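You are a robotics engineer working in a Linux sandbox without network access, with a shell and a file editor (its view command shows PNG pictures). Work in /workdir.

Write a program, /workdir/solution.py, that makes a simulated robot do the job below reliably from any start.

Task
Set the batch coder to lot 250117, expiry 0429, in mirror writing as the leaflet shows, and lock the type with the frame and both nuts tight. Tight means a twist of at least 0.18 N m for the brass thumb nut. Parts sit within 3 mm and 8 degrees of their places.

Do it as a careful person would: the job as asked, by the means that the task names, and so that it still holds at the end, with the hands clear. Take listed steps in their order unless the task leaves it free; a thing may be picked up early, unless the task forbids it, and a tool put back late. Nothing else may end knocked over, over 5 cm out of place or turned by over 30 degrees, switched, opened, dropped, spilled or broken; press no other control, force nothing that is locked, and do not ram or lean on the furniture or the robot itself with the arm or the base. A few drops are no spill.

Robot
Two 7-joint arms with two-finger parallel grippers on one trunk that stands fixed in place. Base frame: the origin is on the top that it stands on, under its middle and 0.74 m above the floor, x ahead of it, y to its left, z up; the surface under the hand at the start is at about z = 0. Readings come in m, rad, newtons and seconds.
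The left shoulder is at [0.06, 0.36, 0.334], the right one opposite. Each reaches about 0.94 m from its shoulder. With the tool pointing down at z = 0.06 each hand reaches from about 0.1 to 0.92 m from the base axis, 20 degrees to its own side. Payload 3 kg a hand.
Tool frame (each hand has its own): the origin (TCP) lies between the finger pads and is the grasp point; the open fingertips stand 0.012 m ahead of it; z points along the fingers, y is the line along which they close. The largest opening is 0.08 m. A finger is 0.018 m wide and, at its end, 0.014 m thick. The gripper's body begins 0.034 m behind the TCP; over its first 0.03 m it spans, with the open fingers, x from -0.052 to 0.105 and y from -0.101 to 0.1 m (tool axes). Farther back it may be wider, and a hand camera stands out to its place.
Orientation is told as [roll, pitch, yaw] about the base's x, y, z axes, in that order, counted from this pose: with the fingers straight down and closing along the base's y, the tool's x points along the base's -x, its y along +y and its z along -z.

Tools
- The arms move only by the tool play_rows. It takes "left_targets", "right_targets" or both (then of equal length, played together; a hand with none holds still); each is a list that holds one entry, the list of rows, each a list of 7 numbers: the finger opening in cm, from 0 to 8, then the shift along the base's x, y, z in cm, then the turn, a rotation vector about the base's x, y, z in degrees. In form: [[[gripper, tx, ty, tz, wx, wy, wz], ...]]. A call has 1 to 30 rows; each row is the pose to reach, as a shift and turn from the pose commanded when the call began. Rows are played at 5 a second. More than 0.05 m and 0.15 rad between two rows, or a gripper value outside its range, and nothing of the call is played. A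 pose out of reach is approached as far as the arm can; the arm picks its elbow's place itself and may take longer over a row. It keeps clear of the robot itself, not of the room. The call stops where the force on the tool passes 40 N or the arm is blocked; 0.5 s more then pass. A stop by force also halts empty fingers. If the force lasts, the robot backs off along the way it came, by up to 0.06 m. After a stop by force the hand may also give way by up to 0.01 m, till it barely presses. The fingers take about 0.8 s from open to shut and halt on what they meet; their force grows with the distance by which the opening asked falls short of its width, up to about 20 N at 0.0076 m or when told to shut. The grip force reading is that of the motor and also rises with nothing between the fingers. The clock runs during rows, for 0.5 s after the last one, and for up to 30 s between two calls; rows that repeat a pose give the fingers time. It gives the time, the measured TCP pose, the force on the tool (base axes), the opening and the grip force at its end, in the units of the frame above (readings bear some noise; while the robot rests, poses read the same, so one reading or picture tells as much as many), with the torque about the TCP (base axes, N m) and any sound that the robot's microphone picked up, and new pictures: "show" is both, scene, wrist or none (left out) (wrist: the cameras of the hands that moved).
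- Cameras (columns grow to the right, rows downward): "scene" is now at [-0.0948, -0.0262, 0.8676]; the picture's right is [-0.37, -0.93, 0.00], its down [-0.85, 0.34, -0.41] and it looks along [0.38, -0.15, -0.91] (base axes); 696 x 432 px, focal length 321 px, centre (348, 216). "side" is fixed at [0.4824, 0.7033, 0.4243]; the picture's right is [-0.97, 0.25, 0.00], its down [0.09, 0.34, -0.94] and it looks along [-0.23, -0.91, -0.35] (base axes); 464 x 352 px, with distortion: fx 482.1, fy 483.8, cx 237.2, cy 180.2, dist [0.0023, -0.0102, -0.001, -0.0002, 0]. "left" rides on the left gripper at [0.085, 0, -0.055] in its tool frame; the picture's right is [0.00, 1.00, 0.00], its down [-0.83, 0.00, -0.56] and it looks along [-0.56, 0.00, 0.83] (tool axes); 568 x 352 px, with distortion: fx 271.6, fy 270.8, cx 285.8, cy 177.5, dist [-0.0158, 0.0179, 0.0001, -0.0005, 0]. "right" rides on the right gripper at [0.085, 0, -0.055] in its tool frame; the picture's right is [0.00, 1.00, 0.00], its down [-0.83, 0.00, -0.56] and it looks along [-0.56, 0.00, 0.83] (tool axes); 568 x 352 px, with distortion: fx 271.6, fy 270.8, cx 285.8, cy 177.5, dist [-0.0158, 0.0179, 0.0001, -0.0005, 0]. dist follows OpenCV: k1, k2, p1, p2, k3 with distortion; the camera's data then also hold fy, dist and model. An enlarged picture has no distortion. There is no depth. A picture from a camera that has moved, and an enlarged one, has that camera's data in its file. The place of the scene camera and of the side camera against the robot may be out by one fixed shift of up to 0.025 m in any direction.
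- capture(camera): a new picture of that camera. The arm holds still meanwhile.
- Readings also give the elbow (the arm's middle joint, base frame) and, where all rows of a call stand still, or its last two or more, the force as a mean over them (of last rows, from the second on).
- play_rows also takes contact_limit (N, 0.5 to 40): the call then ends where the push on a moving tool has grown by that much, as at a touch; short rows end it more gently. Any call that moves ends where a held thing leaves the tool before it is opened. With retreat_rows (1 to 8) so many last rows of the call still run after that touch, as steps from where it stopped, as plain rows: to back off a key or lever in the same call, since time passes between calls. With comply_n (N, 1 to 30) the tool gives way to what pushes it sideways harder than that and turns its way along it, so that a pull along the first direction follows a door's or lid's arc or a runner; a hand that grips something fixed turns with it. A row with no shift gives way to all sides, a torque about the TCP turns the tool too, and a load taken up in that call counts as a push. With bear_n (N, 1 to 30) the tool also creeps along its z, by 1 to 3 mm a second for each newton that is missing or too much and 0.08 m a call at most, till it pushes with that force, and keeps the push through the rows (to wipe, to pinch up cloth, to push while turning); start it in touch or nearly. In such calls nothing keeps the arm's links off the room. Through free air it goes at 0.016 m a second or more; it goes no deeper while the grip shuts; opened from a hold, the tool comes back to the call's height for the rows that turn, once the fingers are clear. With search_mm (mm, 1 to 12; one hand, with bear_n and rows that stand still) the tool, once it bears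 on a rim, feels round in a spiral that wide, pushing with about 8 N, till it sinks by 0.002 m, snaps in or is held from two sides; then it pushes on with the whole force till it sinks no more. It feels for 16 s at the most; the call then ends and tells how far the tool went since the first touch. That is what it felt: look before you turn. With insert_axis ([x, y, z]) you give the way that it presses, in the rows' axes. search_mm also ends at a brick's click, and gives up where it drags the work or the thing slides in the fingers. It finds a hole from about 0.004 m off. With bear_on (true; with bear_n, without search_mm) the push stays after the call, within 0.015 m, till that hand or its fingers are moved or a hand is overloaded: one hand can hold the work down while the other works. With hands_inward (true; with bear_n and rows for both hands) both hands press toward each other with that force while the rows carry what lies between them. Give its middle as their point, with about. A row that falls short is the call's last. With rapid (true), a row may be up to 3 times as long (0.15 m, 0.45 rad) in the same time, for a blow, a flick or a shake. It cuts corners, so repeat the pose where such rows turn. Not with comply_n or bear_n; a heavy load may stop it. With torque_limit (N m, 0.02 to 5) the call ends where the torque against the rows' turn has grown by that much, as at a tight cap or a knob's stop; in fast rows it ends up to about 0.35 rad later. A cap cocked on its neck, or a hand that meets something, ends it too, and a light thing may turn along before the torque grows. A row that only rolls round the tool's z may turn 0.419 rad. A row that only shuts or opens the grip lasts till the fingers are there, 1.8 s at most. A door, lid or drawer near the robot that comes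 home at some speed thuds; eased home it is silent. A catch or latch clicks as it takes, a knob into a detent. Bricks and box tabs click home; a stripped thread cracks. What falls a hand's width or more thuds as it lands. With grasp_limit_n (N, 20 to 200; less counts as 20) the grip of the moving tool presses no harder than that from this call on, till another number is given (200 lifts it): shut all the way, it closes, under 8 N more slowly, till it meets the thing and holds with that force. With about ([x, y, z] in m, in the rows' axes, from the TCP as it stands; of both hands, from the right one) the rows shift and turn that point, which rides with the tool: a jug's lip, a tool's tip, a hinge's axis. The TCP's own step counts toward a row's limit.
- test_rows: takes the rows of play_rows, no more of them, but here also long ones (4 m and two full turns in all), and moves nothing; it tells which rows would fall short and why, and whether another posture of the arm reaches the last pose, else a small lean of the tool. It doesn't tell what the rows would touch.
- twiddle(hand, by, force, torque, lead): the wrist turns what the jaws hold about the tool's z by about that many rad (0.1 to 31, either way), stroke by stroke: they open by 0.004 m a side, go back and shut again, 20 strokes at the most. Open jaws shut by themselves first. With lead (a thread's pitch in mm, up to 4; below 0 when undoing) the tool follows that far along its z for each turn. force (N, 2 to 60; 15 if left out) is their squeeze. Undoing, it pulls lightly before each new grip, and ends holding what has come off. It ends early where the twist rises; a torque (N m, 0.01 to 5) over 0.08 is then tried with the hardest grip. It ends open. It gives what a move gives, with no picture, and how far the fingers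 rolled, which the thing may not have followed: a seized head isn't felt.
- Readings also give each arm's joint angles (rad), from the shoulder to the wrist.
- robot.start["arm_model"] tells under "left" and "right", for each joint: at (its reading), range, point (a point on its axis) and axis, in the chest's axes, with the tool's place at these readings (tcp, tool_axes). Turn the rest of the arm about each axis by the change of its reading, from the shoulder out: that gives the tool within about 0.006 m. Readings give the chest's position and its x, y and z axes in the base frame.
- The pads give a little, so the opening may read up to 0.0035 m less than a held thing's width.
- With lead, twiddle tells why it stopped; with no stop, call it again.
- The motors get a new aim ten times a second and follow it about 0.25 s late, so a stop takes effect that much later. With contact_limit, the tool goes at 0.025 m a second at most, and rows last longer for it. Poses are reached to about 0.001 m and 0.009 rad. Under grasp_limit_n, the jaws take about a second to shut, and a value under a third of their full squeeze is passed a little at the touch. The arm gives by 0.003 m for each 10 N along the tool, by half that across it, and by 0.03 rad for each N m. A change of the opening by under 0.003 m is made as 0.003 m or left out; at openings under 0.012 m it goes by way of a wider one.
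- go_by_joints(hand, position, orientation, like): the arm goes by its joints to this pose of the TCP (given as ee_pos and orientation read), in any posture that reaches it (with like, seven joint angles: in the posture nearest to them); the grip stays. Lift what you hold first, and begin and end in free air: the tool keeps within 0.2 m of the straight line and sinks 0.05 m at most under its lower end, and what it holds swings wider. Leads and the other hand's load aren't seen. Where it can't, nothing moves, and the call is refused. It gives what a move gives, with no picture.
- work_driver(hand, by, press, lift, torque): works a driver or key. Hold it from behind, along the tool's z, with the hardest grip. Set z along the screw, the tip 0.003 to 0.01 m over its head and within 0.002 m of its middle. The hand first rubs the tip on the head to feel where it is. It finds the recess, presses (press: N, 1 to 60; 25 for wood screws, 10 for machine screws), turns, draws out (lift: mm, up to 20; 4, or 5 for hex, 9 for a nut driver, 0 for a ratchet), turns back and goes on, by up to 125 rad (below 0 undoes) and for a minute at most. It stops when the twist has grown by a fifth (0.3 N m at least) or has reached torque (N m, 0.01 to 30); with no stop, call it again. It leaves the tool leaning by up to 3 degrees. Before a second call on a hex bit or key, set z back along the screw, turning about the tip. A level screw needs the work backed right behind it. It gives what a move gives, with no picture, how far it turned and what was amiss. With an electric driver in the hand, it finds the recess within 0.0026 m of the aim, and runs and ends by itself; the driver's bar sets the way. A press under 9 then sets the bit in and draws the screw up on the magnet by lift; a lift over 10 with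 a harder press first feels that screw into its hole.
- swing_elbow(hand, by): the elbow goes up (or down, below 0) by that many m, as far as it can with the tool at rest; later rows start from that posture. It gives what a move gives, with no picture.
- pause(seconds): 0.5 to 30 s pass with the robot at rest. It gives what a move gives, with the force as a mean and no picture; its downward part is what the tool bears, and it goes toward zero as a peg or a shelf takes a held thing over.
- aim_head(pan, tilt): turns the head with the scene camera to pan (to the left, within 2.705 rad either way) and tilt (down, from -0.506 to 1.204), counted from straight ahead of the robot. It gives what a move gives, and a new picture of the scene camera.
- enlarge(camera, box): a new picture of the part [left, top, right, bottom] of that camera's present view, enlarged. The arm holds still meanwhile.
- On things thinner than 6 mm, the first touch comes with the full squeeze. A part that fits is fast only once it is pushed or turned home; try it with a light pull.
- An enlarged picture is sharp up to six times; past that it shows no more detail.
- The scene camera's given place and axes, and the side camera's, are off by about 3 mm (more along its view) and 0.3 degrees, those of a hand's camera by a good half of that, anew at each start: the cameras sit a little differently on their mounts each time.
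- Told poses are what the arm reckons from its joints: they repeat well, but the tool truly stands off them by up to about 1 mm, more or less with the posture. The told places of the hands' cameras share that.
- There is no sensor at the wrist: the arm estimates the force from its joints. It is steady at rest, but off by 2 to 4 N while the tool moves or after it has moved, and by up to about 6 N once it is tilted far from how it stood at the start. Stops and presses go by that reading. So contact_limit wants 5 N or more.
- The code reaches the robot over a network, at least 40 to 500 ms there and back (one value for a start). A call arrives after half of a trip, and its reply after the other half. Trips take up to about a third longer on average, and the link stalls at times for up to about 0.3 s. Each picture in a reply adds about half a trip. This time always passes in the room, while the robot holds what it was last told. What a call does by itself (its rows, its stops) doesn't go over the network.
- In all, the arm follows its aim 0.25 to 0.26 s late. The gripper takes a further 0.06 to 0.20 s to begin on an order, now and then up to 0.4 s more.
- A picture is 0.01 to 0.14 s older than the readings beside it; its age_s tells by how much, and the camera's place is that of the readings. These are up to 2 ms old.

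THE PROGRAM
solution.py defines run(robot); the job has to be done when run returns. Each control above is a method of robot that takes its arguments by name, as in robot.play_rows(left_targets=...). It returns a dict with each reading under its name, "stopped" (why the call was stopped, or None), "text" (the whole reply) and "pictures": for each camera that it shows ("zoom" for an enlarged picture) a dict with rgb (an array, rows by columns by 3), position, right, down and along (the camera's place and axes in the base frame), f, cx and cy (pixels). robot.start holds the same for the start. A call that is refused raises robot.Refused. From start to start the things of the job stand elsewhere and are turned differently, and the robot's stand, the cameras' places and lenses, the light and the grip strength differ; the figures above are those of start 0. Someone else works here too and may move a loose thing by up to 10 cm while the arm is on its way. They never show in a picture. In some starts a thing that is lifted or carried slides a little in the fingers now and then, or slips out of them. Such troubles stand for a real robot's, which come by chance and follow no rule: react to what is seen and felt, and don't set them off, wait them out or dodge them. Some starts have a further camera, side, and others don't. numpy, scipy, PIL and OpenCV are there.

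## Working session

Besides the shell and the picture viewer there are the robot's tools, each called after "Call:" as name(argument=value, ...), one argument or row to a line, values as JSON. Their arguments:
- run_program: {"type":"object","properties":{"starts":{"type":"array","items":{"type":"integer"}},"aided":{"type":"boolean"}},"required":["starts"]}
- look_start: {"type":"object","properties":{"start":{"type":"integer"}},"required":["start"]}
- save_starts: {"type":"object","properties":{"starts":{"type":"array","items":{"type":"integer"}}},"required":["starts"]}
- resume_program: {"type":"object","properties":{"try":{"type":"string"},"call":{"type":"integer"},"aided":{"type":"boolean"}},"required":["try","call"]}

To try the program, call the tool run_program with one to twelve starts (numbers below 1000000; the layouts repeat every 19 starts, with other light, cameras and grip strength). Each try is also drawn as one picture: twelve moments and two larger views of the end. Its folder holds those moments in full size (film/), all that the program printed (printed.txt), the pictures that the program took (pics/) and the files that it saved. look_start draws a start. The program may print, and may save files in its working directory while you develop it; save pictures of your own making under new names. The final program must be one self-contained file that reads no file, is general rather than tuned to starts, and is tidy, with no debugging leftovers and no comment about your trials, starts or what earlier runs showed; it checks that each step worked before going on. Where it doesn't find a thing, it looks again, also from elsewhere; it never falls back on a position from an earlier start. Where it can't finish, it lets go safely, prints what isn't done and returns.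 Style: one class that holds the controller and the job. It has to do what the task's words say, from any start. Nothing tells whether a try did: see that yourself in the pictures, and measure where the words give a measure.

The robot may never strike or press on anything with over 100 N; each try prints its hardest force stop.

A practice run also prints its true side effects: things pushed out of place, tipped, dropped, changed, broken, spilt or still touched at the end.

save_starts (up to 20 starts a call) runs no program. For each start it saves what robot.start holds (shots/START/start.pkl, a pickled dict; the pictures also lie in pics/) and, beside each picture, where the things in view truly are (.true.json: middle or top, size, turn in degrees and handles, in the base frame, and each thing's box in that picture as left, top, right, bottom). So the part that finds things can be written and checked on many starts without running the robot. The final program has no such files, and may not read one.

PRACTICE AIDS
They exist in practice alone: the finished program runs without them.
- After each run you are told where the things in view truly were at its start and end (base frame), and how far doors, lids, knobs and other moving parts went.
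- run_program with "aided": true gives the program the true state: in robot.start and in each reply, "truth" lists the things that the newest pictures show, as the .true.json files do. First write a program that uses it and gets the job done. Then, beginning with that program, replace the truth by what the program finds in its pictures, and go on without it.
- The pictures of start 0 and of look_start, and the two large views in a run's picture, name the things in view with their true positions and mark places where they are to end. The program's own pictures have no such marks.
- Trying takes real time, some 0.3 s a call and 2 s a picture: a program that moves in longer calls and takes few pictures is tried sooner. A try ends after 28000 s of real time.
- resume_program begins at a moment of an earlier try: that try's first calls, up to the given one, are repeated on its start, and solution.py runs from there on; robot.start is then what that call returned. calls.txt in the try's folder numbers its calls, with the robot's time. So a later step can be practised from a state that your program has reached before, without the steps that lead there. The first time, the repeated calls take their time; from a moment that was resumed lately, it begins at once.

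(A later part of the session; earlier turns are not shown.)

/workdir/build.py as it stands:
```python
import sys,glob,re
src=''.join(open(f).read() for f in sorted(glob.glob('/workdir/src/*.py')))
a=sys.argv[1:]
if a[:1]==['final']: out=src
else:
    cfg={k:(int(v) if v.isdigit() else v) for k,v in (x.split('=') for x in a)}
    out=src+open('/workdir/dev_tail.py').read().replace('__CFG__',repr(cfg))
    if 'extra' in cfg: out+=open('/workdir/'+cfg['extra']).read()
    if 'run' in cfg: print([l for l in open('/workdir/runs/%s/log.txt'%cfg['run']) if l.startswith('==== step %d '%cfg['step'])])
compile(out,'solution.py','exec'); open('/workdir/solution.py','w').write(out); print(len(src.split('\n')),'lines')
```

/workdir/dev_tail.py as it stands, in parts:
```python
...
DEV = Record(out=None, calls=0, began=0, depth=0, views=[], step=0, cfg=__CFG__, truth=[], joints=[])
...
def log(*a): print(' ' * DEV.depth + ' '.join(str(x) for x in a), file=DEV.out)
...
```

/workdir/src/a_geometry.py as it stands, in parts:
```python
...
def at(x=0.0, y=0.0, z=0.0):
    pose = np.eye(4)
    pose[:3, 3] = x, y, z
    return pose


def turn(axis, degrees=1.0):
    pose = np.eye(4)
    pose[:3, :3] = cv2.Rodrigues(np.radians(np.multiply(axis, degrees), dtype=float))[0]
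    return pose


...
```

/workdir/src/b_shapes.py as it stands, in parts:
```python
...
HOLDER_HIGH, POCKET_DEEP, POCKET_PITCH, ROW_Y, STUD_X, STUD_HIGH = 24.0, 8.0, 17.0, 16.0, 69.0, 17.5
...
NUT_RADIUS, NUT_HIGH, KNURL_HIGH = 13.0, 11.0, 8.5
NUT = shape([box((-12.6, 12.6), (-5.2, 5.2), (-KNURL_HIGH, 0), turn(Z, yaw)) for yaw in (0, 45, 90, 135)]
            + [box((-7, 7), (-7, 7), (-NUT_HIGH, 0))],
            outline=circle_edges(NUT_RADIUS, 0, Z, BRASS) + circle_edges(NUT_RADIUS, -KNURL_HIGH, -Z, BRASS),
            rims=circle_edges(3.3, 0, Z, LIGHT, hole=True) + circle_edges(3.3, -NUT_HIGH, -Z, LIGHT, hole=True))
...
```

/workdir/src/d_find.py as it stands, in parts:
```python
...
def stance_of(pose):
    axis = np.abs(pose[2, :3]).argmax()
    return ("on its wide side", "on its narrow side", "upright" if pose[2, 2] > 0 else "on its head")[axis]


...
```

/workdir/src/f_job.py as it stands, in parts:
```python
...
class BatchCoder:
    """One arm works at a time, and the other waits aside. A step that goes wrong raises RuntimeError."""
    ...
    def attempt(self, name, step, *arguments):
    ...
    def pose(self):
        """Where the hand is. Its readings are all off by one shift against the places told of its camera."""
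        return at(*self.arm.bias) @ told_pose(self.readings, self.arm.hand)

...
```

```bash
cd /workdir; cat src/f_job.py
```

```text
# ---------------------------------------------------------------- the controller and the job

SURVEY = [(430, 170, 280, 25), (360, 250, 270, 35)]  # x, y to the hand's own side, z, pitch
FURTHER_SURVEY = [(300, 90, 220, 42), (500, 100, 240, 30), (470, 350, 260, 30), (350, 330, 240, 50)]
PARKING = [(400, 320, 660), (450, 310, 510), (400, 250, 600)]
FRAME_SEAT, NUT_SEAT = 6.0, 17.0  # the heights of their tops over the holder, once they are home
HOLDER_TOP = BOARD_HIGH + HOLDER_HIGH
TOP_CORNERS = corners(BLOCK) * [1, 1, 0]
NUT_OPENING = 33.0
TRIES = 6


class BatchCoder:
    """One arm works at a time, and the other waits aside. A step that goes wrong raises RuntimeError."""

    def __init__(self, robot):
        self.robot, self.readings = robot, robot.start
        self.arm, self.other = (arm_of(robot.start, hand) for hand in SIDES)
        self.aim, self.opening, self.held = self.pose(), 80.0, None
        self.board = self.leaflet = self.holder = self.frame = None
        self.things, self.fitted = [], []
        self.chance = np.random.default_rng(0)

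    def run(self):
        todo = [("finding the holder and the frame", self.find_bench)]
        todo += [(f"type {k + 1}, a {pocket.figure}", self.set_type, pocket) for k, pocket in enumerate(POCKETS)]
        todo += [("the frame", self.set_frame)]
        todo += [(f"nut {k + 1}", self.set_nut, np.array([x, 0, 0])) for k, x in enumerate((-STUD_X, STUD_X))]
        while todo and self.attempt(*todo[0]):
            todo.pop(0)
        if not self.attempt("clearing the hands", self.clear_hands) and self.held:
            self.attempt("letting go", self.lay_down_here)
        print("Not done: " + "; ".join(step[0] for step in todo) if todo else "The coder is set and locked.")

    def attempt(self, name, step, *arguments):
        self.arm.barred, self.other.barred = [], []
        for count in range(TRIES):
            try:
                if count:
                    self.recover()
                step(*arguments)
                return True
            except (RuntimeError, ValueError, self.robot.Refused) as trouble:
                print(f"Trouble with {name}: {trouble}")
        return False

    def recover(self):
        """Lay down what is held, and see anew where everything is."""
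        self.let_go()
        if self.frame:
            self.look_over([self.look() for _ in self.stops(SURVEY)])

    def let_go(self):
        if self.held:
            self.move(raised(self.aim, LOW_WAY))
            self.put_down()
        else:
            self.grip(max(self.opening, min(80, self.width() + 4)))
            self.move(raised(self.aim, LOW_WAY))

    def clear_hands(self):
        self.let_go()
        self.park()

    def lay_down_here(self):
        self.feel(at(z=-self.aim[2, 3]) @ self.aim, 7)
        self.release(min(80, self.width() + 8), 45)

    # ------------------------------------------------------------ moving

    def pose(self):
        """Where the hand is. Its readings are all off by one shift against the places told of its camera."""
        return at(*self.arm.bias) @ told_pose(self.readings, self.arm.hand)

    def width(self):
        return 1000 * self.readings[f"{self.arm.hand}_width"]

    def note(self, readings, aim):
        """Take in the end of a move toward an aim. Gives why it was stopped, or None."""
        self.readings = readings
        stopped = readings["stopped"] or ("the arm fell short" if "out of reach" in readings["text"] else None)
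        self.aim = self.pose() if stopped or aim is None else aim
        if self.held and self.width() < self.held.width - 3:
            self.held = None
            raise RuntimeError("it slipped out of the fingers")
        return stopped

    def play(self, poses, openings=None, **options):
        """Play rows through the poses. Gives why they were stopped, or None."""
        for first in range(0, len(poses), 30):
            some = poses[first:first + 30]
            targets = {f"{self.arm.hand}_targets": [as_rows(self.aim, some, openings or self.opening)]}
            stopped = self.note(self.robot.play_rows(**targets, **options), None if "bear_n" in options else some[-1])
            if stopped:
                return stopped
        return None

    def follow(self, poses):
        """Go through free air. The readings scatter about the pose commanded, so they only mend its reckoning."""
        stopped = self.play(poses)
        miss = six(inverse(self.aim) @ self.pose())
        if stopped or length(miss[:3]) > 6 or length(miss[3:]) > 4:
            self.aim = self.pose()
            raise RuntimeError(stopped or "the arm strayed")
        self.aim = self.aim @ from_six(0.3 * miss)

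    def move(self, pose):
        self.follow(steps(self.aim, pose))

    def feel(self, pose, limit=9):
        """Move slowly till something is touched. Gives how far from the pose the hand ends."""
        self.play(steps(self.aim, pose, stride=5), contact_limit=limit)
        return length(place(pose) - place(self.pose()))

    def grip(self, opening):
        self.opening = opening
        self.play([self.aim], grasp_limit_n=50)

    def travel(self, poses):
        """Go to the first of some poses to which a way is free."""
        if not any(map(self.go, itertools.islice(poses, 8))):
            raise RuntimeError("no way is free")

    def go(self, pose):
        """Go to a pose, if need be by way of open air. Gives whether that worked; if not, the pose is barred."""
        if self.go_across(pose) or self.go_across(hand_pose((400, 170 * self.arm.side, 250))) and self.go_across(pose):
            return True
        self.arm.barred.append(pose)
        return False

    def go_across(self, pose):
        """Go over everything: low and by rows where that leaves the arm in good postures, else by the joints."""
        return self.go_by_rows(pose, 0.6) or self.go_by_joints(pose) or self.go_by_rows(pose, 2.0)

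    def route(self, pose):
        """What it takes to plan a way to a pose."""
        solids = PALM + fingers(self.opening or self.width())
        if self.held:
            solids += posed(self.held.pose, self.held.thing.part.boxes)
        joints = np.array(self.readings[f"{self.arm.hand}_joint angles"])
        return self.arm, joints, self.aim, pose, solids, self.obstacles() + self.arm.bounds

    def go_by_rows(self, pose, swivel):
        way = way_by_rows(*self.route(pose), swivel)
        if not way or not self.rows_reach(way):
            return False
        self.follow(way)
        return True

    def go_by_joints(self, pose):
        way = way_by_joints(*self.route(pose))
        if not way or not self.rows_reach(steps(self.aim, way[0])):
            return False
        first, last, joints = way
        self.move(first)
        if not self.hop(last, joints) or not self.rows_reach(steps(last, pose)):
            return False
        self.move(pose)
        return True

    def rows_reach(self, poses):
        """Ask the robot whether it can follow the poses."""
        rows = as_rows(self.aim, poses[::-(len(poses) // 25 + 1)][::-1], self.opening)
        try:
            answer = self.robot.test_rows(**{f"{self.arm.hand}_targets": [rows]})["text"]
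        except self.robot.Refused:
            return False
        return "fall short" not in answer

    def hop(self, pose, joints):
        """Go by the joints. Gives whether the hand got there."""
        position = (place(pose) - self.arm.bias) / 1000
        orientation = Rotation.from_matrix((pose @ FINGERS_DOWN)[:3, :3]).as_euler("xyz")
        try:
            readings = self.robot.go_by_joints(hand=self.arm.hand, position=position.tolist(),
                                               orientation=orientation.tolist(), like=joints.tolist())
        except self.robot.Refused:
            return False
        return not self.note(readings, pose)

    def park(self):
        self.travel(hand_pose((x, y * self.arm.side, z)) for x, y, z in PARKING)

    def use(self, arm):
        """Let an arm take over."""
        if arm is not self.arm:
            self.park()
            self.arm, self.other = arm, self.arm
            self.aim, self.opening = self.pose(), min(80.0, self.width())

    # ------------------------------------------------------------ what stands where

    def fitted_boxes(self, *parts):
        return [solid for part, pose in self.fitted if part in parts for solid in posed(self.holder @ pose, part.boxes)]

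    def holder_boxes(self):
        return posed(self.holder, [BLOCK, *STUDS]) + self.fitted_boxes(TYPE, FRAME, NUT)

    def loose_boxes(self, grow=0.0, but=None):
        return [solid for thing in self.things if thing is not but for solid in posed(thing.pose, thing.part.boxes, grow)]

    def frame_boxes(self):
        """The frame while it lies loose."""
        return [] if self.frame.pose is None else posed(self.frame.pose, FRAME.boxes)

    def obstacles(self, but=None):
        if not self.frame:
            return [box((0, 900), (-900, 900), (0, 100)), box((520, 900), (-900, 900), (0, 170))]
        return ([TABLE] + posed(self.board, [BOARD, *RAILS, *TRAYS.boxes]) + self.holder_boxes()
                + posed(self.leaflet, LEAFLET.boxes, 1.5) + self.loose_boxes(but=but)
                + (self.frame_boxes() if but is not self.frame else []))

    def supports(self):
        solids = posed(self.holder, [BLOCK]) + self.fitted_boxes(FRAME) + self.frame_boxes()
        return sorted(solids + posed(self.board, [BOARD]) + [TABLE], key=top_of, reverse=True)

    def warm_fixtures(self):
        """What has the colour of the loose things without being one."""
        return (posed(self.board, TRAYS.boxes, 2) + posed(self.leaflet, LEAFLET.boxes, 1)
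                + posed(self.holder, STUDS, 2) + posed(np.eye(4), self.fitted_boxes(TYPE, NUT), 2))

    # ------------------------------------------------------------ looking

    def look(self, points=None):
        """A picture from the working hand: all that its camera sees, or enlarged round some points."""
        camera = self.arm.camera
        centre = half = camera.size / 2
        if points is not None:
            camera.pose = self.pose() @ camera.mount @ camera.error
            pixels = project(camera, points)
            half = half * np.clip((np.ptp(pixels, axis=0) / camera.size).max(), 1 / 6, 1)
            centre = np.clip((pixels.min(0) + pixels.max(0)) / 2, half, camera.size - half)
        window = np.rint(np.r_[centre - half, centre + half]).astype(int).tolist()
        picture = self.robot.enlarge(camera=self.arm.hand, box=window)["pictures"]["zoom"]
        view = lens_of(picture)
        view.hand_pose, view.told, view.pose = view.pose @ inverse(camera.mount), view.pose, view.pose @ camera.error
        view.smooth = cv2.GaussianBlur(np.float32(picture["rgb"]), (0, 0), 0.7)
        view.blockers, view.tint = posed(view.hand_pose, fingers(self.width()), 1.0), camera.tint
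        self.arm.bias += 0.15 * (place(view.hand_pose) - place(self.pose()))
        return view

    def stops(self, stops):
        """Take each hand in turn to the stops on its side, the working hand first."""
        for arm in (self.arm, self.other):
            self.use(arm)
            self.opening = 80.0
            for x, y, z, pitch in stops:
                pose = hand_pose((x, y * arm.side, z), pitch=pitch)
                if can_reach(arm, pose) and self.go(pose):
                    yield arm

    def find_bench(self):
        self.holder, self.frame, views = None, None, []
        self.use(self.other)
        for arm in self.stops(SURVEY):
            views.append((arm.camera, self.look()))
            arm.camera.tint = np.median(chroma(views[-1][1]))
        self.locate_holder([view for _, view in views])
        for arm in (self.arm, self.other):
            self.calibrate(arm)
        for camera, view in views:
            view.pose = view.told @ camera.error
        self.look_over([view for _, view in views])

    def look_over(self, views):
        """Find the large parts in some wide views, and then go and look for the small ones."""
        board, share = locate(views, TRAYS, at(320, 0, BOARD_HIGH + RIM_HIGH), range(-8, 9), (120, 200),
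                              [5, 5, 0.01, 0.01, 0.01, 2])
        if share < 0.3:
            raise RuntimeError("the board is not found")
        self.board, self.leaflet = board, locate_leaflet(views, board)
        self.arm.bounds = self.other.bounds = bounds(max(530, 590 + board[1, 3]), 590 - board[1, 3])
        self.locate_holder(views)
        if not self.fitted_boxes(FRAME):
            self.locate_frame(views)
        self.survey(SURVEY)

    def locate_holder(self, views):
        part, spread = holder_with(self.fitted), [5, 5, 1, 0.5, 0.5, 3]
        yaws, flips, pose, share = range(0, 180, 3), (0, 180), None, 0
        if self.holder is not None:
            yaws, flips = heading(self.holder[:3, 0]) + np.arange(-60, 61, 3), (0,)
            pose, share = fit(views, part, self.holder, spread, (9, 6, 4, 3, 2, 1.5))
        if share < 0.85:
            pose, share = max((pose, share), locate(views, part, at(320, 0, HOLDER_TOP), yaws, (200, 300), spread, flips),
                              key=lambda item: item[1])
        if share < 0.3:
            raise RuntimeError("the holder is not found")
        self.holder = level(pose, HOLDER_TOP)

    def locate_frame(self, views):
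        """The frame lies on its rails; if it has fallen, it may lie at other heights, and aslant."""
        found = []
        for height in (21, 13, 30, 40, 54):
            found.append(locate(views, FRAME, at(350, 0, height), range(0, 180, 3), (220, 350), [5, 5, 4, 4, 4, 3],
                                (0, 180), self.fitted_boxes(TYPE)))
            if found[-1][1] > 0.75:
                break
        pose, share = max(found, key=lambda item: item[1])
        if share < 0.4:
            raise RuntimeError("the frame is not found")
        ground = HOLDER_TOP if distance(carry(inverse(self.holder), place(pose)) * [1, 1, 0], BLOCK) < 1 else BOARD_HIGH
        self.frame = Record(part=FRAME, stance="upright", pose=pose, ground=ground, figure=None, score=share, looks=0)

    def calibrate(self, arm):
        """Find how a camera truly sits on its hand, from the holder as seen from three sides."""
        self.use(arm)
        sightings = []
        for yaw in (0, -90, -180):
            poses = (hand_pose(place(self.holder) + [x, 0, 100], arm.side * (yaw + off)) @ at(x=10)
                     for x in (0, 40) for off in (0, 20, -20))
            self.travel(pose for pose in poses if can_reach(arm, pose))
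            view = self.look(carry(self.holder, TOP_CORNERS))
            pose, share = fit([view], holder_with([]), self.holder, [5, 5, 5, 2, 2, 2], (5, 4, 3, 2, 1, 0.6, 0.4))
            if share < 0.4:
                raise RuntimeError("the holder is not where it was")
            sightings.append((view.told, inverse(view.pose) @ pose))
< truncated lines 320-427 >
...lf.holder = level(pose, pose[2, 3])

    # ------------------------------------------------------------ picking up and putting down

    def choose_grasp(self, thing, goals):
        return next(ranked_grasps(thing, goals, self.obstacles(but=thing), (self.arm, self.other)), None)

    def take(self, part, figure, seats):
        """Pick up a thing so that it can be fitted, after standing it up or moving it if need be.

        seats are the poses on the holder that it may have. Gives the one to go for.
        """
        for _ in range(16):
            goals = [self.holder @ seat for seat in seats]
            thing, grasp = self.find(part, figure, goals)
            seen = self.inspect(thing, grasp)
            if not seen or seen.part is not part or length(middle(part, seen.pose) - middle(part, thing.pose)) > 25:
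                continue
            if seen.figure != figure and (seen.figure or seen.stance == "upright"):
                continue
            grasp = self.choose_grasp(seen, goals)
            if not grasp or grasp.arm is not self.arm or not self.pick(seen, grasp):
                continue
            if grasp.use == "fit" and self.width() < grasp.width + 0.8:
                return inverse(self.holder) @ grasp.goal
            self.put_down(goals, grasp.use == "tilt")
        raise RuntimeError("it could not be brought into a good hold")

    def pick(self, thing, grasp):
        """Take hold of a thing and lift it. Gives whether that worked; a grasp that failed is not tried again."""
        self.opening = grasp.opening
        if not self.go(at(z=35) @ grasp.pose):
            return False
        if self.rows_reach(steps(self.aim, grasp.pose, stride=12)) and self.feel(grasp.pose) < 4:
            self.grip(0)
        if self.opening or not grasp.width - 3.5 < self.width() < grasp.span + 1:
            self.grip(grasp.opening)
            self.move(raised(self.aim, grasp.pose[2, 3] + 35))
            self.arm.barred.append(grasp.pose)
            return False
        self.held = Record(thing=thing, pose=grasp.held, width=min(self.width(), grasp.width))
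        self.things = [other for other in self.things if other is not thing]
        if thing is self.frame:
            thing.pose = None
        self.move(at(z=35) @ self.aim)
        return True

    def put_down(self, goals=(), tilt=False):
        """Set the held thing on a free part of the board; with goals, where it can be taken in a better way."""
        held = self.held
        pitch = tilting_pitch(held.thing, held.pose) if tilt else upright_pitch(inverse(self.aim))
        landings = itertools.islice(itertools.chain(self.landings(pitch, goals), self.landings(pitch, ())), 8)
        pose, thing = first_of((landing for landing in landings if self.go(at(z=20) @ landing[0])),
                               "there is no room to put it down")
        if self.feel(at(z=-0.7 if tilt else 0.5) @ pose, 7) > 12:
            raise RuntimeError("it met something on the way down")
        self.release(min(80, held.width + 12), 45)
        if thing.part is FRAME:
            self.frame = thing
        else:
            self.things.append(thing)

    def landings(self, pitch, goals):
        """The hand's poses in which the held thing would rest on the board, each with the thing as it would stand."""
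        part, held, obstacles = self.held.thing.part, self.held.pose, self.obstacles()
        standing = [solid for solid in obstacles if top_of(solid) > BOARD_HIGH + 1]
        spots = carry(self.board, lattice(120, 300, 15).reshape(-1, 3))
        room = np.min([distance(spots, solid) for solid in standing], 0)
        cost = length(spots - [400, 150 * self.arm.side, 0]) / 100 - np.minimum(room, 50) / 10
        for spot in spots[np.argsort(cost)][:150:3]:
            for yaw in sorted(range(0, 360, 30), key=lambda yaw: abs(twist(self.arm, hand_pose(spot, yaw)) + 45)):
                landed = resting(part, hand_pose(spot, yaw, pitch) @ held, spot, BOARD_HIGH)
                pose, flat = landed @ inverse(held), resting(part, settled(landed), spot, BOARD_HIGH)
                if (effort(self.arm, pose) > 2.5 or clearance(posed(landed, part.boxes), standing) < 8
                        or not can_stand(self.arm, pose, self.held.width + 12, obstacles, 2, BOARD_HIGH)):
                    continue
                thing = changed(self.held.thing, pose=flat, stance=stance_of(flat), ground=BOARD_HIGH, score=2.0,
                                looks=0)
                if not goals or any(ranked_grasps(thing, goals, obstacles, (self.arm, self.other), limit=3)):
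                    yield pose, thing

    def release(self, opening, rise):
        self.held = None
        self.grip(opening)
        self.move(at(z=rise) @ self.aim)

    # ------------------------------------------------------------ fitting

    def hand_for(self, pose):
        """The hand's pose that gives the held thing this pose on the holder."""
        return self.holder @ pose @ inverse(self.held.pose)

    def height_over(self, seat):
        return (inverse(self.holder @ seat) @ self.pose() @ self.held.pose)[2, 3]

    def bring(self, seat, high, low, points):
        """Bring the held thing over its seat, and look at it from two heights."""
        self.travel([self.hand_for(at(z=high) @ seat)])
        self.look_at_work(TOP_CORNERS)
        self.move(self.hand_for(at(z=low + 12) @ seat))
        if self.feel(self.hand_for(at(z=low) @ seat)) > 3:
            raise RuntimeError("it met something over the holder")
        self.look_at_work(points)

    def set_type(self, pocket):
        seats = [pocket.pose @ turn(Z, flip) for flip in ((0, 180) if pocket.figure == "0" else (0,))]
        seat = self.take(TYPE, pocket.figure, seats)
        around = carry(pocket.pose, corners(box((-25, 25), (-20, 20), (POCKET_DEEP, POCKET_DEEP))))
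        self.bring(seat, 45, 13, around)
        for count in range(4):
            if abs((inverse(seat) @ inverse(self.holder) @ self.hand_for(seat) @ at(z=PAD))[0, 3]) > 2:
                raise RuntimeError("it has slid in the fingers, which would meet its neighbours")
            self.move(self.hand_for(at(*self.chance.normal(0, 0.3 * count, 2), POCKET_DEEP + 1.5) @ seat))
            self.play([self.aim] * 3, bear_n=8, search_mm=3, insert_axis=[0, 0, -1])
            if self.height_over(seat) < 1.5 + count:
                break
            self.move(at(z=14 - self.height_over(seat)) @ self.aim)
            self.look_at_work(around)
        else:
            raise RuntimeError("it does not go into its pocket")
        self.release(self.width() + 3.5, 30)
        view = self.look(carry(self.holder @ seat, corners(box((-14, 14), (-14, 14), (15, 30)))))
        figure, match, pose = read_figure(view, self.holder @ seat, 2.0)
        if match < 0.55 or figure != pocket.figure or figure != "0" and pose[:3, 1] @ self.holder[:3, 1] < 0:
            raise RuntimeError("its figure does not show in the pocket")
        self.fitted.append((TYPE, pocket.pose))

    def set_frame(self):
        seat = at(z=FRAME_SEAT)
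        if not self.frame_is_home():
            self.take(FRAME, None, [seat])
            if not any(self.lower_frame(seat) for _ in range(5)):
                raise RuntimeError("it does not go over the types and the studs")
            self.release(FRAME_WIDE + 8, 30)
            self.frame.pose = self.holder @ seat
            if not self.frame_is_home():
                raise RuntimeError("it does not lie flat on the holder")
        self.frame.pose = None
        self.fitted.append((FRAME, seat))

    def frame_is_home(self):
        """Whether the frame, if it is on the holder at all, shows lying flat in its place."""
        home = self.holder @ at(z=FRAME_SEAT)
        if length(place(self.frame.pose) - place(home)) > 12:
            return False
        self.stand_over(place(home), yaw_of(self.aim), FRAME_WIDE + 8)
        pose, share = fit([self.look()], FRAME, home, [2, 2, 5, 4, 4, 1], (5, 3, 2, 1, 0.6),
                          self.fitted_boxes(TYPE) + posed(self.holder, STUDS, 1))
        return share > 0.5 and (np.abs(six(inverse(home) @ pose)) < [2.5, 2.5, 3.5, 2.5, 1.5, 2]).all()

    def lower_frame(self, seat):
        """Measure from beside the holder, which the frame would hide, and coax it down. Gives whether it went."""
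        sides = (self.hand_for(at(y=y * np.sign(self.holder[0, 1]), z=35) @ seat) for y in (75, -75))
        self.travel(pose for pose in sides if can_stand(self.arm, pose, FRAME_WIDE, self.obstacles()))
        self.look_at_work(TOP_CORNERS)
        for height in (35, 20):
            self.move(self.hand_for(at(z=height) @ seat))
        for span in (0, 1.1, 1.4, 1.7, 1.4, 2.0):
            if span:
                self.wiggle(self.hand_for(at(z=self.height_over(seat) - 1.6) @ seat), span)
            self.feel(at(z=3.5 - self.height_over(seat)) @ self.aim, 6)
            if self.height_over(seat) < 5.5:
                return True
        self.move(at(z=35 - self.height_over(seat)) @ self.aim)
        return False

    def wiggle(self, pressed, span):
        """Circle round a pose in which the hand presses lightly."""
        angles = np.linspace(0, 6 * np.pi, 18) + self.chance.uniform(0, 2 * np.pi)
        circle = [at(radius * np.cos(angle), radius * np.sin(angle)) @ pressed @ turn(Z, 0.5 * np.sin(1.7 * angle))
                  for angle, radius in zip(angles, span * np.linspace(1.2, 0.4, 18))]
        self.play([pressed, *circle, pressed])

    def set_nut(self, stud):
        seat = at(*stud + NUT_SEAT * Z)
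        if not any(part is NUT and length(place(pose) - place(seat)) < 1 for part, pose in self.fitted):
            self.start_nut(stud)
            self.fitted.append((NUT, seat))
        self.screw_nut(stud)
        self.stand_over(place(self.holder), yaw_of(self.aim), NUT_OPENING)
        self.locate_holder([self.look()])

    def stroke_ways(self, stud):
        """For each arm and each way round: a cost, the arm, and the yaws on the holder between which it turns a nut."""
        for arm, flip in itertools.product((self.arm, self.other), (0, 180)):
            yaws = np.add((80, -8) if stud[0] < 0 else (8, -80), flip)  # so the fingers pass the types
            poses = [self.holder @ hand_pose(stud + NUT_SEAT * Z, yaw) for yaw in np.linspace(*yaws, 5)]
            if can_reach(arm, *poses):
                yield max(effort(arm, pose) for pose in poses) + 0.8 * (arm is not self.arm), arm, yaws

    def start_nut(self, stud):
        """Slide a nut over the tip of a stud."""
        self.take(NUT, None, [at(*stud + NUT_SEAT * Z) @ turn(Z, yaw) for yaw in range(0, 360, 30)])
        yaws = [yaws[0] for _, arm, yaws in sorted(self.stroke_ways(stud), key=lambda way: way[0]) if arm is self.arm]
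        yaw = (yaws + [-self.arm.side * 45 - heading(self.holder[:3, 0])])[0]
        self.held.pose = self.held.pose @ turn(Z, -yaw_of(FINGERS_DOWN @ self.held.pose))
        on_tip = at(*stud + (STUD_HIGH + NUT_HIGH) * Z) @ turn(Z, yaw)
        around = stud + corners(box((-40, 40), (-45, 45), (0, 0)))
        self.bring(on_tip, 30, 4, around)
        for count in range(4):
            self.move(self.hand_for(at(*self.chance.normal(0, 0.3 * count, 2), 1.5) @ on_tip))
            self.play([self.aim] * 3, bear_n=6, search_mm=2.5, insert_axis=[0, 0, -1])
            if -8 < self.height_over(on_tip) < -2.5:
                break
            self.move(at(z=5 - self.height_over(on_tip)) @ self.aim)
            self.look_at_work(around)
        else:
            raise RuntimeError("it does not go onto its stud")
        self.release(NUT_OPENING, 0)

    def look_at_nut(self, nut):
        """Measure a nut that is on its stud, at whatever height."""
        view = self.look(carry(nut, corners(box((-22, 22), (-22, 22), (-14, 2)))))
        guesses = [nut] + [level(nut, HOLDER_TOP + NUT_SEAT + height) for height in (0, 2, 4, 6)]
        pose, share = max((fit([view], NUT, guess, [1.5, 1.5, 2, 0.2, 0.2, 0.1], (3, 2, 1.2, 0.7, 0.5),
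                               alike=self.fitted_boxes(TYPE)) for guess in guesses), key=lambda item: item[1])
        if share < 0.45:
            raise RuntimeError("the nut does not show on its stud")
        return at(*place(pose)) @ turn(Z, heading(self.holder[:3, 0]))

    def screw_nut(self, stud):
        """Turn a nut down, stroke by stroke, till it sits on the frame and keeps standing the twist asked for."""
        _, arm, (first, last) = first_of(sorted(self.stroke_ways(stud), key=lambda way: way[0]), "it is out of reach")
        nut, grasp = self.holder @ at(*stud + (NUT_SEAT + 4) * Z), hand_pose([0, 0, PAD - 1], first)
        if arm is not self.arm or length(six(inverse(nut @ grasp) @ self.aim)) > 10:
            self.move(raised(self.aim, LOW_WAY))
            self.use(arm)
            self.opening = NUT_OPENING
            self.travel([at(z=20) @ nut @ grasp])
            nut = self.look_at_nut(nut)
            if self.feel(nut @ grasp) > 2.5:
                raise RuntimeError("the fingers met something beside the nut")
        start, stood = place(nut), []
        for count, twist_limit in zip(range(40), itertools.cycle((1.15 * TIGHT, 2.2 * TIGHT))):
            nut = self.look_at_nut(nut)
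            back = np.clip((start - place(nut))[:2] / 2, -1, 1)  # the strokes tend to walk the loose holder away
            self.move(at(*back) @ nut @ grasp)
            height = nut[2, 3] - HOLDER_TOP - NUT_SEAT
            if height > 0.9 and count < 10:
                self.spin(first - last)
            elif (rose := self.tighten(first - last, twist_limit)) or stood:
                stood.append(rose)
            if height < 2.5 and len(stood) > 7 and sum(stood[2:]) > 1:
                return self.move(at(z=40) @ self.aim)
        raise RuntimeError(f"it is not tight, and stands {height:.1f} mm over its seat")

    def spin(self, angle):
        """Three quick strokes: grip, turn, open and go back."""
        arc = [self.aim @ turn(Z, part) for part in np.linspace(0, angle, 5)]
        if self.turn_nut((arc + arc[::-1]) * 3, ([0] * 5 + [self.opening] * 5) * 3, 4 * TIGHT):
            self.grip(self.opening)

    def tighten(self, angle, twist_limit):
        """One slow stroke, in which the pads slip on a tight nut. Gives whether the twist rose to the limit."""
        start = self.aim
        rose = self.turn_nut([start @ turn(Z, part) for part in np.linspace(0, angle, 9)], 9 * [0], twist_limit)
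        back = np.linspace(0, wrap(yaw_of(self.aim) - yaw_of(start)), 5)
        self.turn_nut([self.aim @ turn(Z, part) for part in back], None, 4 * TIGHT)
        return rose

    def turn_nut(self, poses, openings, twist_limit):
        stopped = self.play(poses, openings, torque_limit=twist_limit)
        if stopped and "torque" not in stopped:
            raise RuntimeError(stopped)
        return bool(stopped)


def run(robot):
    BatchCoder(robot).run()
```

```bash
cd /workdir; sed -n 318,430p src/f_job.py; cat dev_tail.py; cat x4.py
```

```text
                raise RuntimeError("the holder is not where it was")
            sightings.append((view.told, inverse(view.pose) @ pose))

        def holder(numbers):
            return self.holder @ at(*numbers[6:8]) @ turn(Z, numbers[8])

        def misses(numbers):
            return np.concatenate([numbers[:6] / [2, 2, 2, 0.2, 0.2, 0.2]] + [
                six(inverse(holder(numbers)) @ told @ from_six(numbers) @ seen) / [0.3, 0.3, 0.3, 0.15, 0.15, 0.1]
                for told, seen in sightings])

        best = least_squares(misses, np.zeros(9))
        if np.abs(best.fun).max() > 12:
            raise RuntimeError("the views of the holder disagree")
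        arm.camera.error, self.holder = from_six(best.x), holder(best.x)

    def survey(self, stops):
        for _ in self.stops(stops):
            self.scan()

    def scan(self):
        """Bring the list of loose things up to date with what the camera shows from where it stands."""
        view, tried = self.look(), []
        tall = self.holder_boxes() + self.frame_boxes()
        self.things = [thing for thing in self.things if not has_gone(view, thing, tall)]
        while len(tried) < 25:
            spots = [spot for spot in warm_spots(view, self.warm_fixtures() + self.loose_boxes(4))
                     if unit(place(view.pose) - spot)[2] > 0.72 and in_picture(view, project(view, spot), 14)
                     and abs(spot[1]) < 570 and all(length(spot - other) > 8 for other in tried)]
            if not spots:
                break
            tried.append(spots[0])
            self.identify(spots[0])

    def identify(self, point):
        """Look closely at a place, and note what stands there in place of what was thought to."""
        self.things = [thing for thing in self.things if length((middle(thing.part, thing.pose) - point)[:2]) > 10]
        view = self.look(point + 24 * np.vstack([np.eye(3), -np.eye(3)]))
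        thing = recognise(view, point, self.supports(), self.warm_fixtures() + self.loose_boxes(1))
        if thing:
            centre = middle(thing.part, thing.pose)
            self.things = [other for other in self.things if length(middle(other.part, other.pose) - centre) > 11]
            self.things.append(thing)
        return thing

    def candidates(self, part, figure):
        """The loose things to go for: first those that are known to be right, then types that have not been read."""
        options = [thing for thing in self.things + [self.frame] if thing.part is part and (
            thing.figure == figure or thing.figure is None and (thing.stance != "upright" or thing.looks < 2))]
        return sorted(options, key=lambda thing: (thing.figure != figure, thing.stance != "upright", -thing.score))

    def find(self, part, figure, goals):
        """A thing to go for and a grasp for it. One that has only been seen from afar may still lack a grasp."""
        for stops in ([], SURVEY, FURTHER_SURVEY):
            if stops:
                self.survey(stops)
            for thing in self.candidates(part, figure):
                if (grasp := self.choose_grasp(thing, goals)) or not thing.looks:
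                    return thing, grasp
        self.arm.barred, self.other.barred = [], []
        raise RuntimeError("none is to be seen that the hands can get at")

    def stand_over(self, point, yaw, opening):
        """Take the empty hand to where its camera has a close view of a point."""
        self.opening = opening
        poses = (hand_pose(point + above * Z, yaw + off) @ at(x=behind)
                 for above, behind in ((70, 0), (110, 0), (110, 50), (150, 120), (220, 190), (260, 250))
                 for off in (0, 45, -45, 90, -90, 135, -135, 180))
        self.travel(pose for pose in poses if can_stand(self.arm, pose, opening, self.obstacles()))

    def inspect(self, thing, grasp):
        """Look at a thing from close by. Gives what is there now, or None."""
        centre = middle(thing.part, thing.pose)
        self.use(grasp.arm if grasp else self.arm)
        yaw = heading(-thing.pose[:3, 2]) if "side" in thing.stance else yaw_of(grasp.pose) if grasp else 0
        thing.looks += 1
        self.stand_over(centre, yaw, grasp.opening if grasp else 80.0)
        if thing is self.frame:
            return self.inspect_frame()
        seen = self.identify(centre)
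        self.scan()
        if seen and seen.stance == thing.stance:
            seen.looks = thing.looks
            seen.figure = seen.figure or (thing.figure if "side" in seen.stance else None)
        return seen

    def inspect_frame(self):
        pose, share = fit([self.look()], FRAME, self.frame.pose, [4, 4, 2, 2, 2, 2], (5, 3, 2, 1, 0.6),
                          self.holder_boxes() + self.loose_boxes(1))
        if share < 0.5:
            raise RuntimeError("the frame is not where it was")
        self.frame.pose = pose
        self.scan()
        return self.frame

    def look_at_work(self, points):
        """Measure where the holder stands, and how the held thing sits in the fingers."""
        part = self.held.thing.part
        own = [corners(solid) for solid in posed(self.pose() @ self.held.pose, part.boxes, 4)]
        view = self.look(np.vstack([carry(self.holder, points), *own]))
        alike = posed(self.board, TRAYS.boxes, 2) + self.fitted_boxes(TYPE) + self.loose_boxes()
        pose, share = refit_held(view, part, view.hand_pose @ self.held.pose, alike)
        if share < 0.3:
            raise RuntimeError("it does not show in the fingers as it should")
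        self.held.pose = inverse(view.hand_pose) @ pose
        pose, share = fit([view], holder_with(self.fitted), self.holder, [2, 2, 0.5, 0.2, 0.2, 0.7],
                          (3, 2, 1.2, 0.7, 0.5), posed(pose, part.boxes, 1.5))
        if share < 0.3:
            raise RuntimeError("the holder is not where it was")
        self.holder = level(pose, pose[2, 3])

    # ------------------------------------------------------------ picking up and putting down



# ================================================================ DEV
import pickle, time, os, sys, traceback
np.set_printoptions(precision=2, suppress=True, linewidth=200)
DEV = Record(out=None, calls=0, began=0, depth=0, views=[], step=0, cfg=__CFG__, truth=[], joints=[])
PARTS = dict(TYPE=TYPE, NUT=NUT, FRAME=FRAME, TRAYS=TRAYS, LEAFLET=LEAFLET)
def pname(p): return ([k for k, v in PARTS.items() if v is p] + ['HOLDER'])[0]
def log(*a): print(' ' * DEV.depth + ' '.join(str(x) for x in a), file=DEV.out)
def fmt(x):
    if isinstance(x, np.ndarray) and x.shape == (4, 4):
        if x[2, 2] < -0.3: return 'H%s y%.1f p%.1f' % (place(x).round(1), wrap(yaw_of(x)), np.degrees(np.arctan2(x[2, 0], -x[2, 2])))
        return 'P%s y%.1f l%.1f' % (place(x).round(1), heading(x[:3, 0]), lean(x))
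    if isinstance(x, np.ndarray): return str(x.round(1)) if x.size < 7 else 'arr'
    if isinstance(x, Record):
        d = vars(x)
        if 'stance' in d: return '<%s %s %s g%g s%.2f>' % (('' if x.part is TYPE else pname(x.part) + ' ') + x.stance, x.figure, '-' if x.pose is None else '%s y%.0f z%.0f l%.0f' % (middle(x.part, x.pose).round(1), heading(x.pose[:3, 0]), heading(x.pose[:3, 2]), lean(x.pose)), x.ground, d.get('score', 0))
        if 'use' in d: return '<%s %s %s o%.0f c%.1f>' % (x.use, d['arm'].hand if 'arm' in d else '', fmt(x.pose), x.opening, x.cost)
        if 'boxes' in d: return pname(x)
        if 'hand' in d: return x.hand
        if 'smooth' in d: return 'view%d' % x.n
        return 'rec'
    if isinstance(x, (list, tuple)): return '[%s]' % ','.join(map(fmt, x)) if len(x) < 3 else '[..]'
    if isinstance(x, float): return '%.2f' % x
    return getattr(x, '__name__', None) or str(x)
class Spy:
    def __init__(s, r): s.r = r; s.start = r.start; s.Refused = r.Refused
    def __getattr__(s, name):
        def call(**kw):
            try: res = getattr(s.r, name)(**kw)
            except s.r.Refused as e:
                log('.refused', name, str(e)[:150]); raise
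            DEV.calls += 1
            if DEV.calls - DEV.began > DEV.cfg.get('most', 330): raise TimeoutError('step too long')
            if res.get('truth'): DEV.truth = res['truth']
            if name in ('play_rows', 'go_by_joints', 'swing_elbow'):
                h = DEV.job.arm.hand; rows = kw.get(h + '_targets', [[]])[0]
                extra = [l[:150] for l in res['text'].split('\n') if not l.startswith(('t:', 'left_', 'right_', 'chest', 'head', 'stopped in', 'truth', 'left joints allow', 'right joints allow', 'hardest press', 'stops so far', 'the left tool went', 'the right tool went'))]
                log('.%d' % DEV.calls, res['t'], h[0], len(rows) if rows else 'HOP', ' '.join('%s=%s' % (k[:6], v) for k, v in kw.items() if not isinstance(v, list)), np.array(res[h + '_ee_pos']) * 1000, np.degrees(res[h + '_orientation']).round(1), 'F', res[h + '_ft_force'], 'Tz', round(res[h + '_ft_torque'][2], 3), 'w', round(res[h + '_width'] * 1000, 1), res[h + '_grasp_force'], 'q3 %.1f q7 %.0f' % (res[h + '_joint angles'][2], np.degrees(res[h + '_joint angles'][6])), 'UNSOUND%.0f' % lw if (lw := leeway(DEV.job.arm, np.array(res[h + '_joint angles']))) < 0 else '', (res['stopped'] or '')[10:110], extra or '')
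            if 'left_joint angles' in res: DEV.joints.append((DEV.calls, name, DEV.job.arm.hand, {k: v for k, v in res.items() if k.startswith(('left_', 'right_'))}, kw))
            if name == 'test_rows' and res['text'] != 'every row is in reach': log('.test', res['text'][28:230].replace('the arm would meet','').replace('reaches the last pose',''))
            return res
        return call
def traced(name):
    inner = getattr(BatchCoder, name)
    def outer(self, *a, **k):
        if name == 'go':
            r = inner(self, *a, **k)
            if not r: log('!go failed', *map(fmt, a))
            return r
        log('>', name, *map(fmt, a)); DEV.depth += 1
        try: r = inner(self, *a, **k)
        except Exception as e:
            log('!', repr(e)[:200]); raise
        finally: DEV.depth -= 1
        if r is not None: log('<', name, fmt(r))
        return r
    setattr(BatchCoder, name, outer)
for _n in 'go find_bench calibrate survey identify find inspect choose_grasp pick put_down release look_at_work look_at_nut tighten wiggle frame_is_home lower_frame recover start_nut screw_nut locate_frame locate_holder height_over look_over'.split():
    if hasattr(BatchCoder, _n): traced(_n)
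_look = BatchCoder.look
def look_(self, points=None):
    v = _look(self, points); v.n = DEV.calls; v.fits = []
    DEV.views.append(Record(**{k: x for k, x in vars(v).items() if k != 'smooth'})); DEV.views[-1].truth = DEV.truth
    return v
BatchCoder.look = look_
_fit = fit
def fit(views, part, guess, *a, **k):
    pose, share = _fit(views, part, guess, *a, **k)
    if len(views) == 1 and sys._getframe(1).f_code.co_name not in ('examine', '<listcomp>', '<genexpr>', 'fit_from'):
        log('fit', views[0].n, pname(part), fmt(pose), 'moved', six(inverse(guess) @ pose), 'share %.2f' % share); views[0].fits.append((pname(part), pose))
    return pose, share
_refit = refit_held
def refit_held(view, part, guess, alike):
    pose, share = _refit(view, part, guess, alike)
    log('held', view.n, pname(part), fmt(pose), 'moved', six(inverse(guess) @ pose), 'share %.2f' % share); view.fits.append((pname(part), pose))
    return pose, share
_read = read_figure
def read_figure(view, pose, *a):
    r = _read(view, pose, *a)
    if a: log('read', view.n, r[0], '%.2f' % r[1], 'flip' if r[2][:3, 1] @ pose[:3, 1] < 0 else '')
    return r
class P(pickle.Pickler):
    def persistent_id(s, o): return next((k for k, v in PARTS.items() if v is o), None)
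class U(pickle.Unpickler):
    def persistent_load(s, k): return PARTS[k]
_attempt = BatchCoder.attempt
def attempt_(self, name, step, *a):
    DEV.step += 1; cfg = DEV.cfg
    if DEV.step < cfg.get('step', 0): return True
    if DEV.step == cfg.get('step'):
        DEV.calls, state = U(open('/workdir/runs/%s/state%02d.pkl' % (cfg['run'], DEV.step), 'rb')).load()
        vars(self).update(state); self.readings = self.robot.start if 'left_ee_pos' in self.robot.start else state['readings']
    if DEV.step > cfg.get('last', 99): return True
    P(open('state%02d.pkl' % DEV.step, 'wb')).dump((DEV.calls, {k: ({a: b for a, b in v.items() if a != 'pictures'} if k == 'readings' else v) for k, v in vars(self).items() if k != 'robot'}))
    DEV.began = DEV.calls
    log('==== step', DEV.step, name, 'after call', DEV.calls, 'cpu %.0f' % time.process_time(), time.strftime('%T'))
    r = _attempt(self, name, step, *a)
    if DEV.step == 1 and self.frame:
        log('holder', fmt(self.holder), 'board', fmt(self.board), 'leaflet', fmt(self.leaflet), 'frame', fmt(self.frame), [six(a.camera.error) for a in (self.arm, self.other)])
        for t in self.things: log('  have', fmt(t))
    return r
BatchCoder.attempt = attempt_
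def run(robot):
    DEV.out = open('log.txt', 'w', buffering=1)
    if 'step' in DEV.cfg:
        DEV.job = BatchCoder.__new__(BatchCoder); DEV.job.robot = Spy(robot)
    else: DEV.job = BatchCoder(Spy(robot))
    try: DEV.job.run()
    except Exception: log(traceback.format_exc()); print(traceback.format_exc()[-900:])
    finally: pickle.dump(DEV.views, open('views.pkl', 'wb')); pickle.dump(DEV.joints, open('joints.pkl', 'wb'))
class Done(Exception): pass
def experiment(self, angle):
    robot=self.robot.r; H=self.arm.hand
    def truth():
        T=robot.enlarge(camera=H,box=[0,0,568,352])['truth']
        n=[t for t in T if t['name'].startswith('brass') and t['centre'][2]>0.03]; h=[t for t in T if t['name'].startswith('blue')]
        return 'nut %s holder %s'%([(t['yaw'],t['centre'][2]) for t in n],[(t['yaw'],t['centre'][:2]) for t in h])
    def play(tag,rows,see=True,**k):
        r=robot.play_rows(**{H+'_targets':[rows]},**k)
        log('X',tag,'t',r['t'],'yaw %.1f'%np.degrees(r[H+'_orientation'][2]),'Tz %.3f'%r[H+'_ft_torque'][2],'w %.1f'%(1000*r[H+'_width']),r[H+'_grasp_force'],(r['stopped'] or '')[10:60],truth() if see else '')
        return r
    log('X',truth())
    for s in range(6):
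        play('close',[[0,0,0,0,0,0,0]]*4)
        for i in range(5): play(' step',[[0,0,0,0,0,0,-8],[0,0,0,0,0,0,-16]])
        play(' hold',[[0,0,0,0,0,0,0]]*5,False)
        play('open',[[3.3,0,0,0,0,0,0]]*3,False)
        play('back',[[3.3,0,0,0,0,0,20*(k+1)] for k in range(4)],False)
    for lim in (0.1,0.18,0.25,0.35,0.5):
      for g in (3.3,0):
        r0=play('close',[[g,0,0,0,0,0,0]]*4,False)
        r=play(' lim %.2f g%d'%(lim,g),[[g,0,0,0,0,0,-5*(k+1)] for k in range(16)],g==0,torque_limit=lim)
        r=play('  open',[[3.3,0,0,0,0,0,0]]*3,False)
        d=np.degrees(r0[H+'_orientation'][2]-r[H+'_orientation'][2])%360
        robot.play_rows(**{H+'_targets':[[[3.3,0,0,0,0,0,d/4*(k+1)] for k in range(4)]]})
    for by,tq in ((0.7,0.25),(1.5,0.25),(1.5,0.4),(4,0.6)):
        r=robot.twiddle(hand=H,by=by,torque=tq,lead=1,force=30)
        log('X twiddle',by,tq,[l for l in r['text'].split('\n') if not l.startswith(('left_','right_','truth','chest','head'))][:16],'yaw %.1f'%np.degrees(r[H+'_orientation'][2]),r[H+'_width'],truth())
    raise Done()
def run_(self):
    self.attempt('bench',self.find_bench)
    self.attempt('frame',self.set_frame)
    BatchCoder.tighten=experiment
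    try: self.attempt('nut',self.set_nut,np.array([-STUD_X,0,0]))
    except Done: pass
BatchCoder.run=run_
```

```bash
cd /workdir; grep -n '"frame"\|"nut"' src/*.py; cat > x5.py <<'E'
DEV.flip=False
_recognise=recognise
def recognise(*a):
    t=_recognise(*a)
    if t and t.part is NUT and DEV.flip:
        if t.stance=='on its head':
            log('X now upside down'); DEV.flip=False; DEV.job.things=[o for o in DEV.job.things if o.part is not NUT]; return t
        t.pose=t.pose@at(z=-KNURL_HIGH)@turn(X,180); t.stance=stance_of(t.pose)
    return t
_cand=BatchCoder.candidates
def cand(self,part,figure):
    c=_cand(self,part,figure)
    return sorted(c,key=lambda t:t.stance=='upright') if part is NUT else c
BatchCoder.candidates=cand
def run_(self):
    self.attempt('bench',self.find_bench)
    self.attempt('frame',self.set_frame)
    DEV.flip=True
    n=[t for t in self.things if t.part is NUT][0]
    n.pose=n.pose@at(z=-KNURL_HIGH)@turn(X,180); n.stance=stance_of(n.pose)
    self.attempt('nut',self.set_nut,np.array([-STUD_X,0,0]))
BatchCoder.run=run_
E
python3 build.py extra=x5.py most=500
```

```text
1616 lines
```

Call:
run_program(
  starts=[21,1],
)

```text
start 21: the program ran to its end; ended at 398 s after 252 calls; force stops 1, the hardest at 40 N; side effects: none; picture: runs/040_start21/film.png
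truly, at the start (base frame, m): blue type holder middle [0.32, 0.08, 0.029], turned -90.0 degrees; figure zero type middle [0.322, 0.391, 0.021], turned 41.0 degrees; figure zero type middle [0.466, 0.209, 0.021], turned 120.0 degrees; figure one type middle [0.337, 0.203, 0.021], turned -138.0 degrees; figure one type middle [0.217, 0.362, 0.021], turned 13.0 degrees; figure two type middle [0.214, 0.235, 0.021], turned -64.0 degrees; figure two type middle [0.278, 0.434, 0.007], turned -139.0 degrees; figure four type middle [0.475, -0.092, 0.021], turned 112.0 degrees; figure five type middle [0.431, -0.213, 0.021], turned -64.0 degrees; figure seven type middle [0.139, -0.187, 0.013], turned 82.0 degrees; figure nine type middle [0.161, 0.067, 0.007], turned -24.0 degrees; locking frame middle [0.435, 0.08, 0.019], turned -90.0 degrees; brass thumb nut middle [0.411, 0.274, 0.014], turned -54.0 degrees; brass thumb nut middle [0.35, -0.13, 0.014], turned -95.0 degrees; coder leaflet middle [0.625, 0.08, 0.133], turned -90.0 degrees; figure three type middle [0.345, -0.089, 0.021], turned -88.0 degrees
truly, at the end (base frame, m): blue type holder middle [0.32, 0.08, 0.029], turned -90.0 degrees; figure zero type middle [0.322, 0.391, 0.021], turned 41.0 degrees; figure zero type middle [0.466, 0.209, 0.021], turned 120.0 degrees; figure one type middle [0.337, 0.203, 0.021], turned -138.0 degrees; figure one type middle [0.217, 0.362, 0.021], turned 13.0 degrees; figure two type middle [0.214, 0.235, 0.021], turned -64.0 degrees; figure two type middle [0.278, 0.434, 0.007], turned -139.0 degrees; figure four type middle [0.475, -0.092, 0.021], turned 112.0 degrees; figure five type middle [0.431, -0.213, 0.021], turned -64.0 degrees; figure seven type middle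 [0.139, -0.187, 0.013], turned 82.0 degrees; figure nine type middle [0.161, 0.067, 0.007], turned -24.0 degrees; locking frame middle [0.32, 0.08, 0.036], turned -90.0 degrees; brass thumb nut middle [0.411, 0.274, 0.014], turned -54.0 degrees; brass thumb nut middle [0.32, 0.149, 0.043], turned -115.0 degrees; coder work board middle [0.35, 0.08, 0.008], turned -90.0 degrees; figure three type middle [0.345, -0.089, 0.021], turned -88.0 degrees

start 1: the program ran to its end; ended at 398 s after 261 calls; force stops 0; side effects: none; picture: runs/040_start1/film.png
truly, at the start (base frame, m): blue type holder middle [0.27, 0.08, 0.029], turned -90.0 degrees; figure zero type middle [0.351, 0.388, 0.021], turned 101.0 degrees; figure zero type middle [0.464, 0.102, 0.007], turned 5.0 degrees; figure one type middle [0.463, 0.235, 0.007], turned 177.0 degrees; figure one type middle [0.177, 0.357, 0.021], turned -26.0 degrees; figure two type middle [0.187, 0.18, 0.021], turned 87.0 degrees; figure two type middle [0.16, 0.13, 0.021], turned -82.0 degrees; figure four type middle [0.377, -0.045, 0.021], turned -72.0 degrees; figure five type middle [0.287, -0.269, 0.007], turned 41.0 degrees; figure seven type middle [0.183, 0.021, 0.021], turned -94.0 degrees; figure nine type middle [0.159, -0.07, 0.021], turned 113.0 degrees; locking frame middle [0.385, 0.08, 0.019], turned -90.0 degrees; brass thumb nut middle [0.359, 0.227, 0.014], turned 138.0 degrees; brass thumb nut middle [0.408, 0.193, 0.014], turned 86.0 degrees; coder leaflet middle [0.575, 0.08, 0.133], turned -90.0 degrees; coder work board middle [0.3, 0.08, 0.008], turned -90.0 degrees
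truly, at the end (base frame, m): blue type holder middle [0.27, 0.08, 0.029], turned -90.0 degrees; figure zero type middle [0.351, 0.388, 0.021], turned 101.0 degrees; figure zero type middle [0.464, 0.102, 0.007], turned 5.0 degrees; figure one type middle [0.463, 0.235, 0.007], turned 173.0 degrees; figure one type middle [0.177, 0.357, 0.021], turned -26.0 degrees; figure two type middle [0.187, 0.18, 0.021], turned 87.0 degrees; figure two type middle [0.16, 0.13, 0.021], turned -83.0 degrees; figure four type middle [0.377, -0.045, 0.021], turned -72.0 degrees; figure five type middle [0.287, -0.269, 0.007], turned 41.0 degrees; figure seven type middle [0.183, 0.021, 0.021], turned -94.0 degrees; figure nine type middle [0.159, -0.07, 0.021], turned 113.0 degrees; locking frame middle [0.27, 0.081, 0.036], turned -90.0 degrees; brass thumb nut middle [0.27, 0.149, 0.043], turned 163.0 degrees; brass thumb nut middle [0.408, 0.193, 0.014], turned 86.0 degrees; coder work board middle [0.3, 0.08, 0.008], turned -90.0 degrees; figure three type middle [0.295, -0.089, 0.021], turned -88.0 degrees
```

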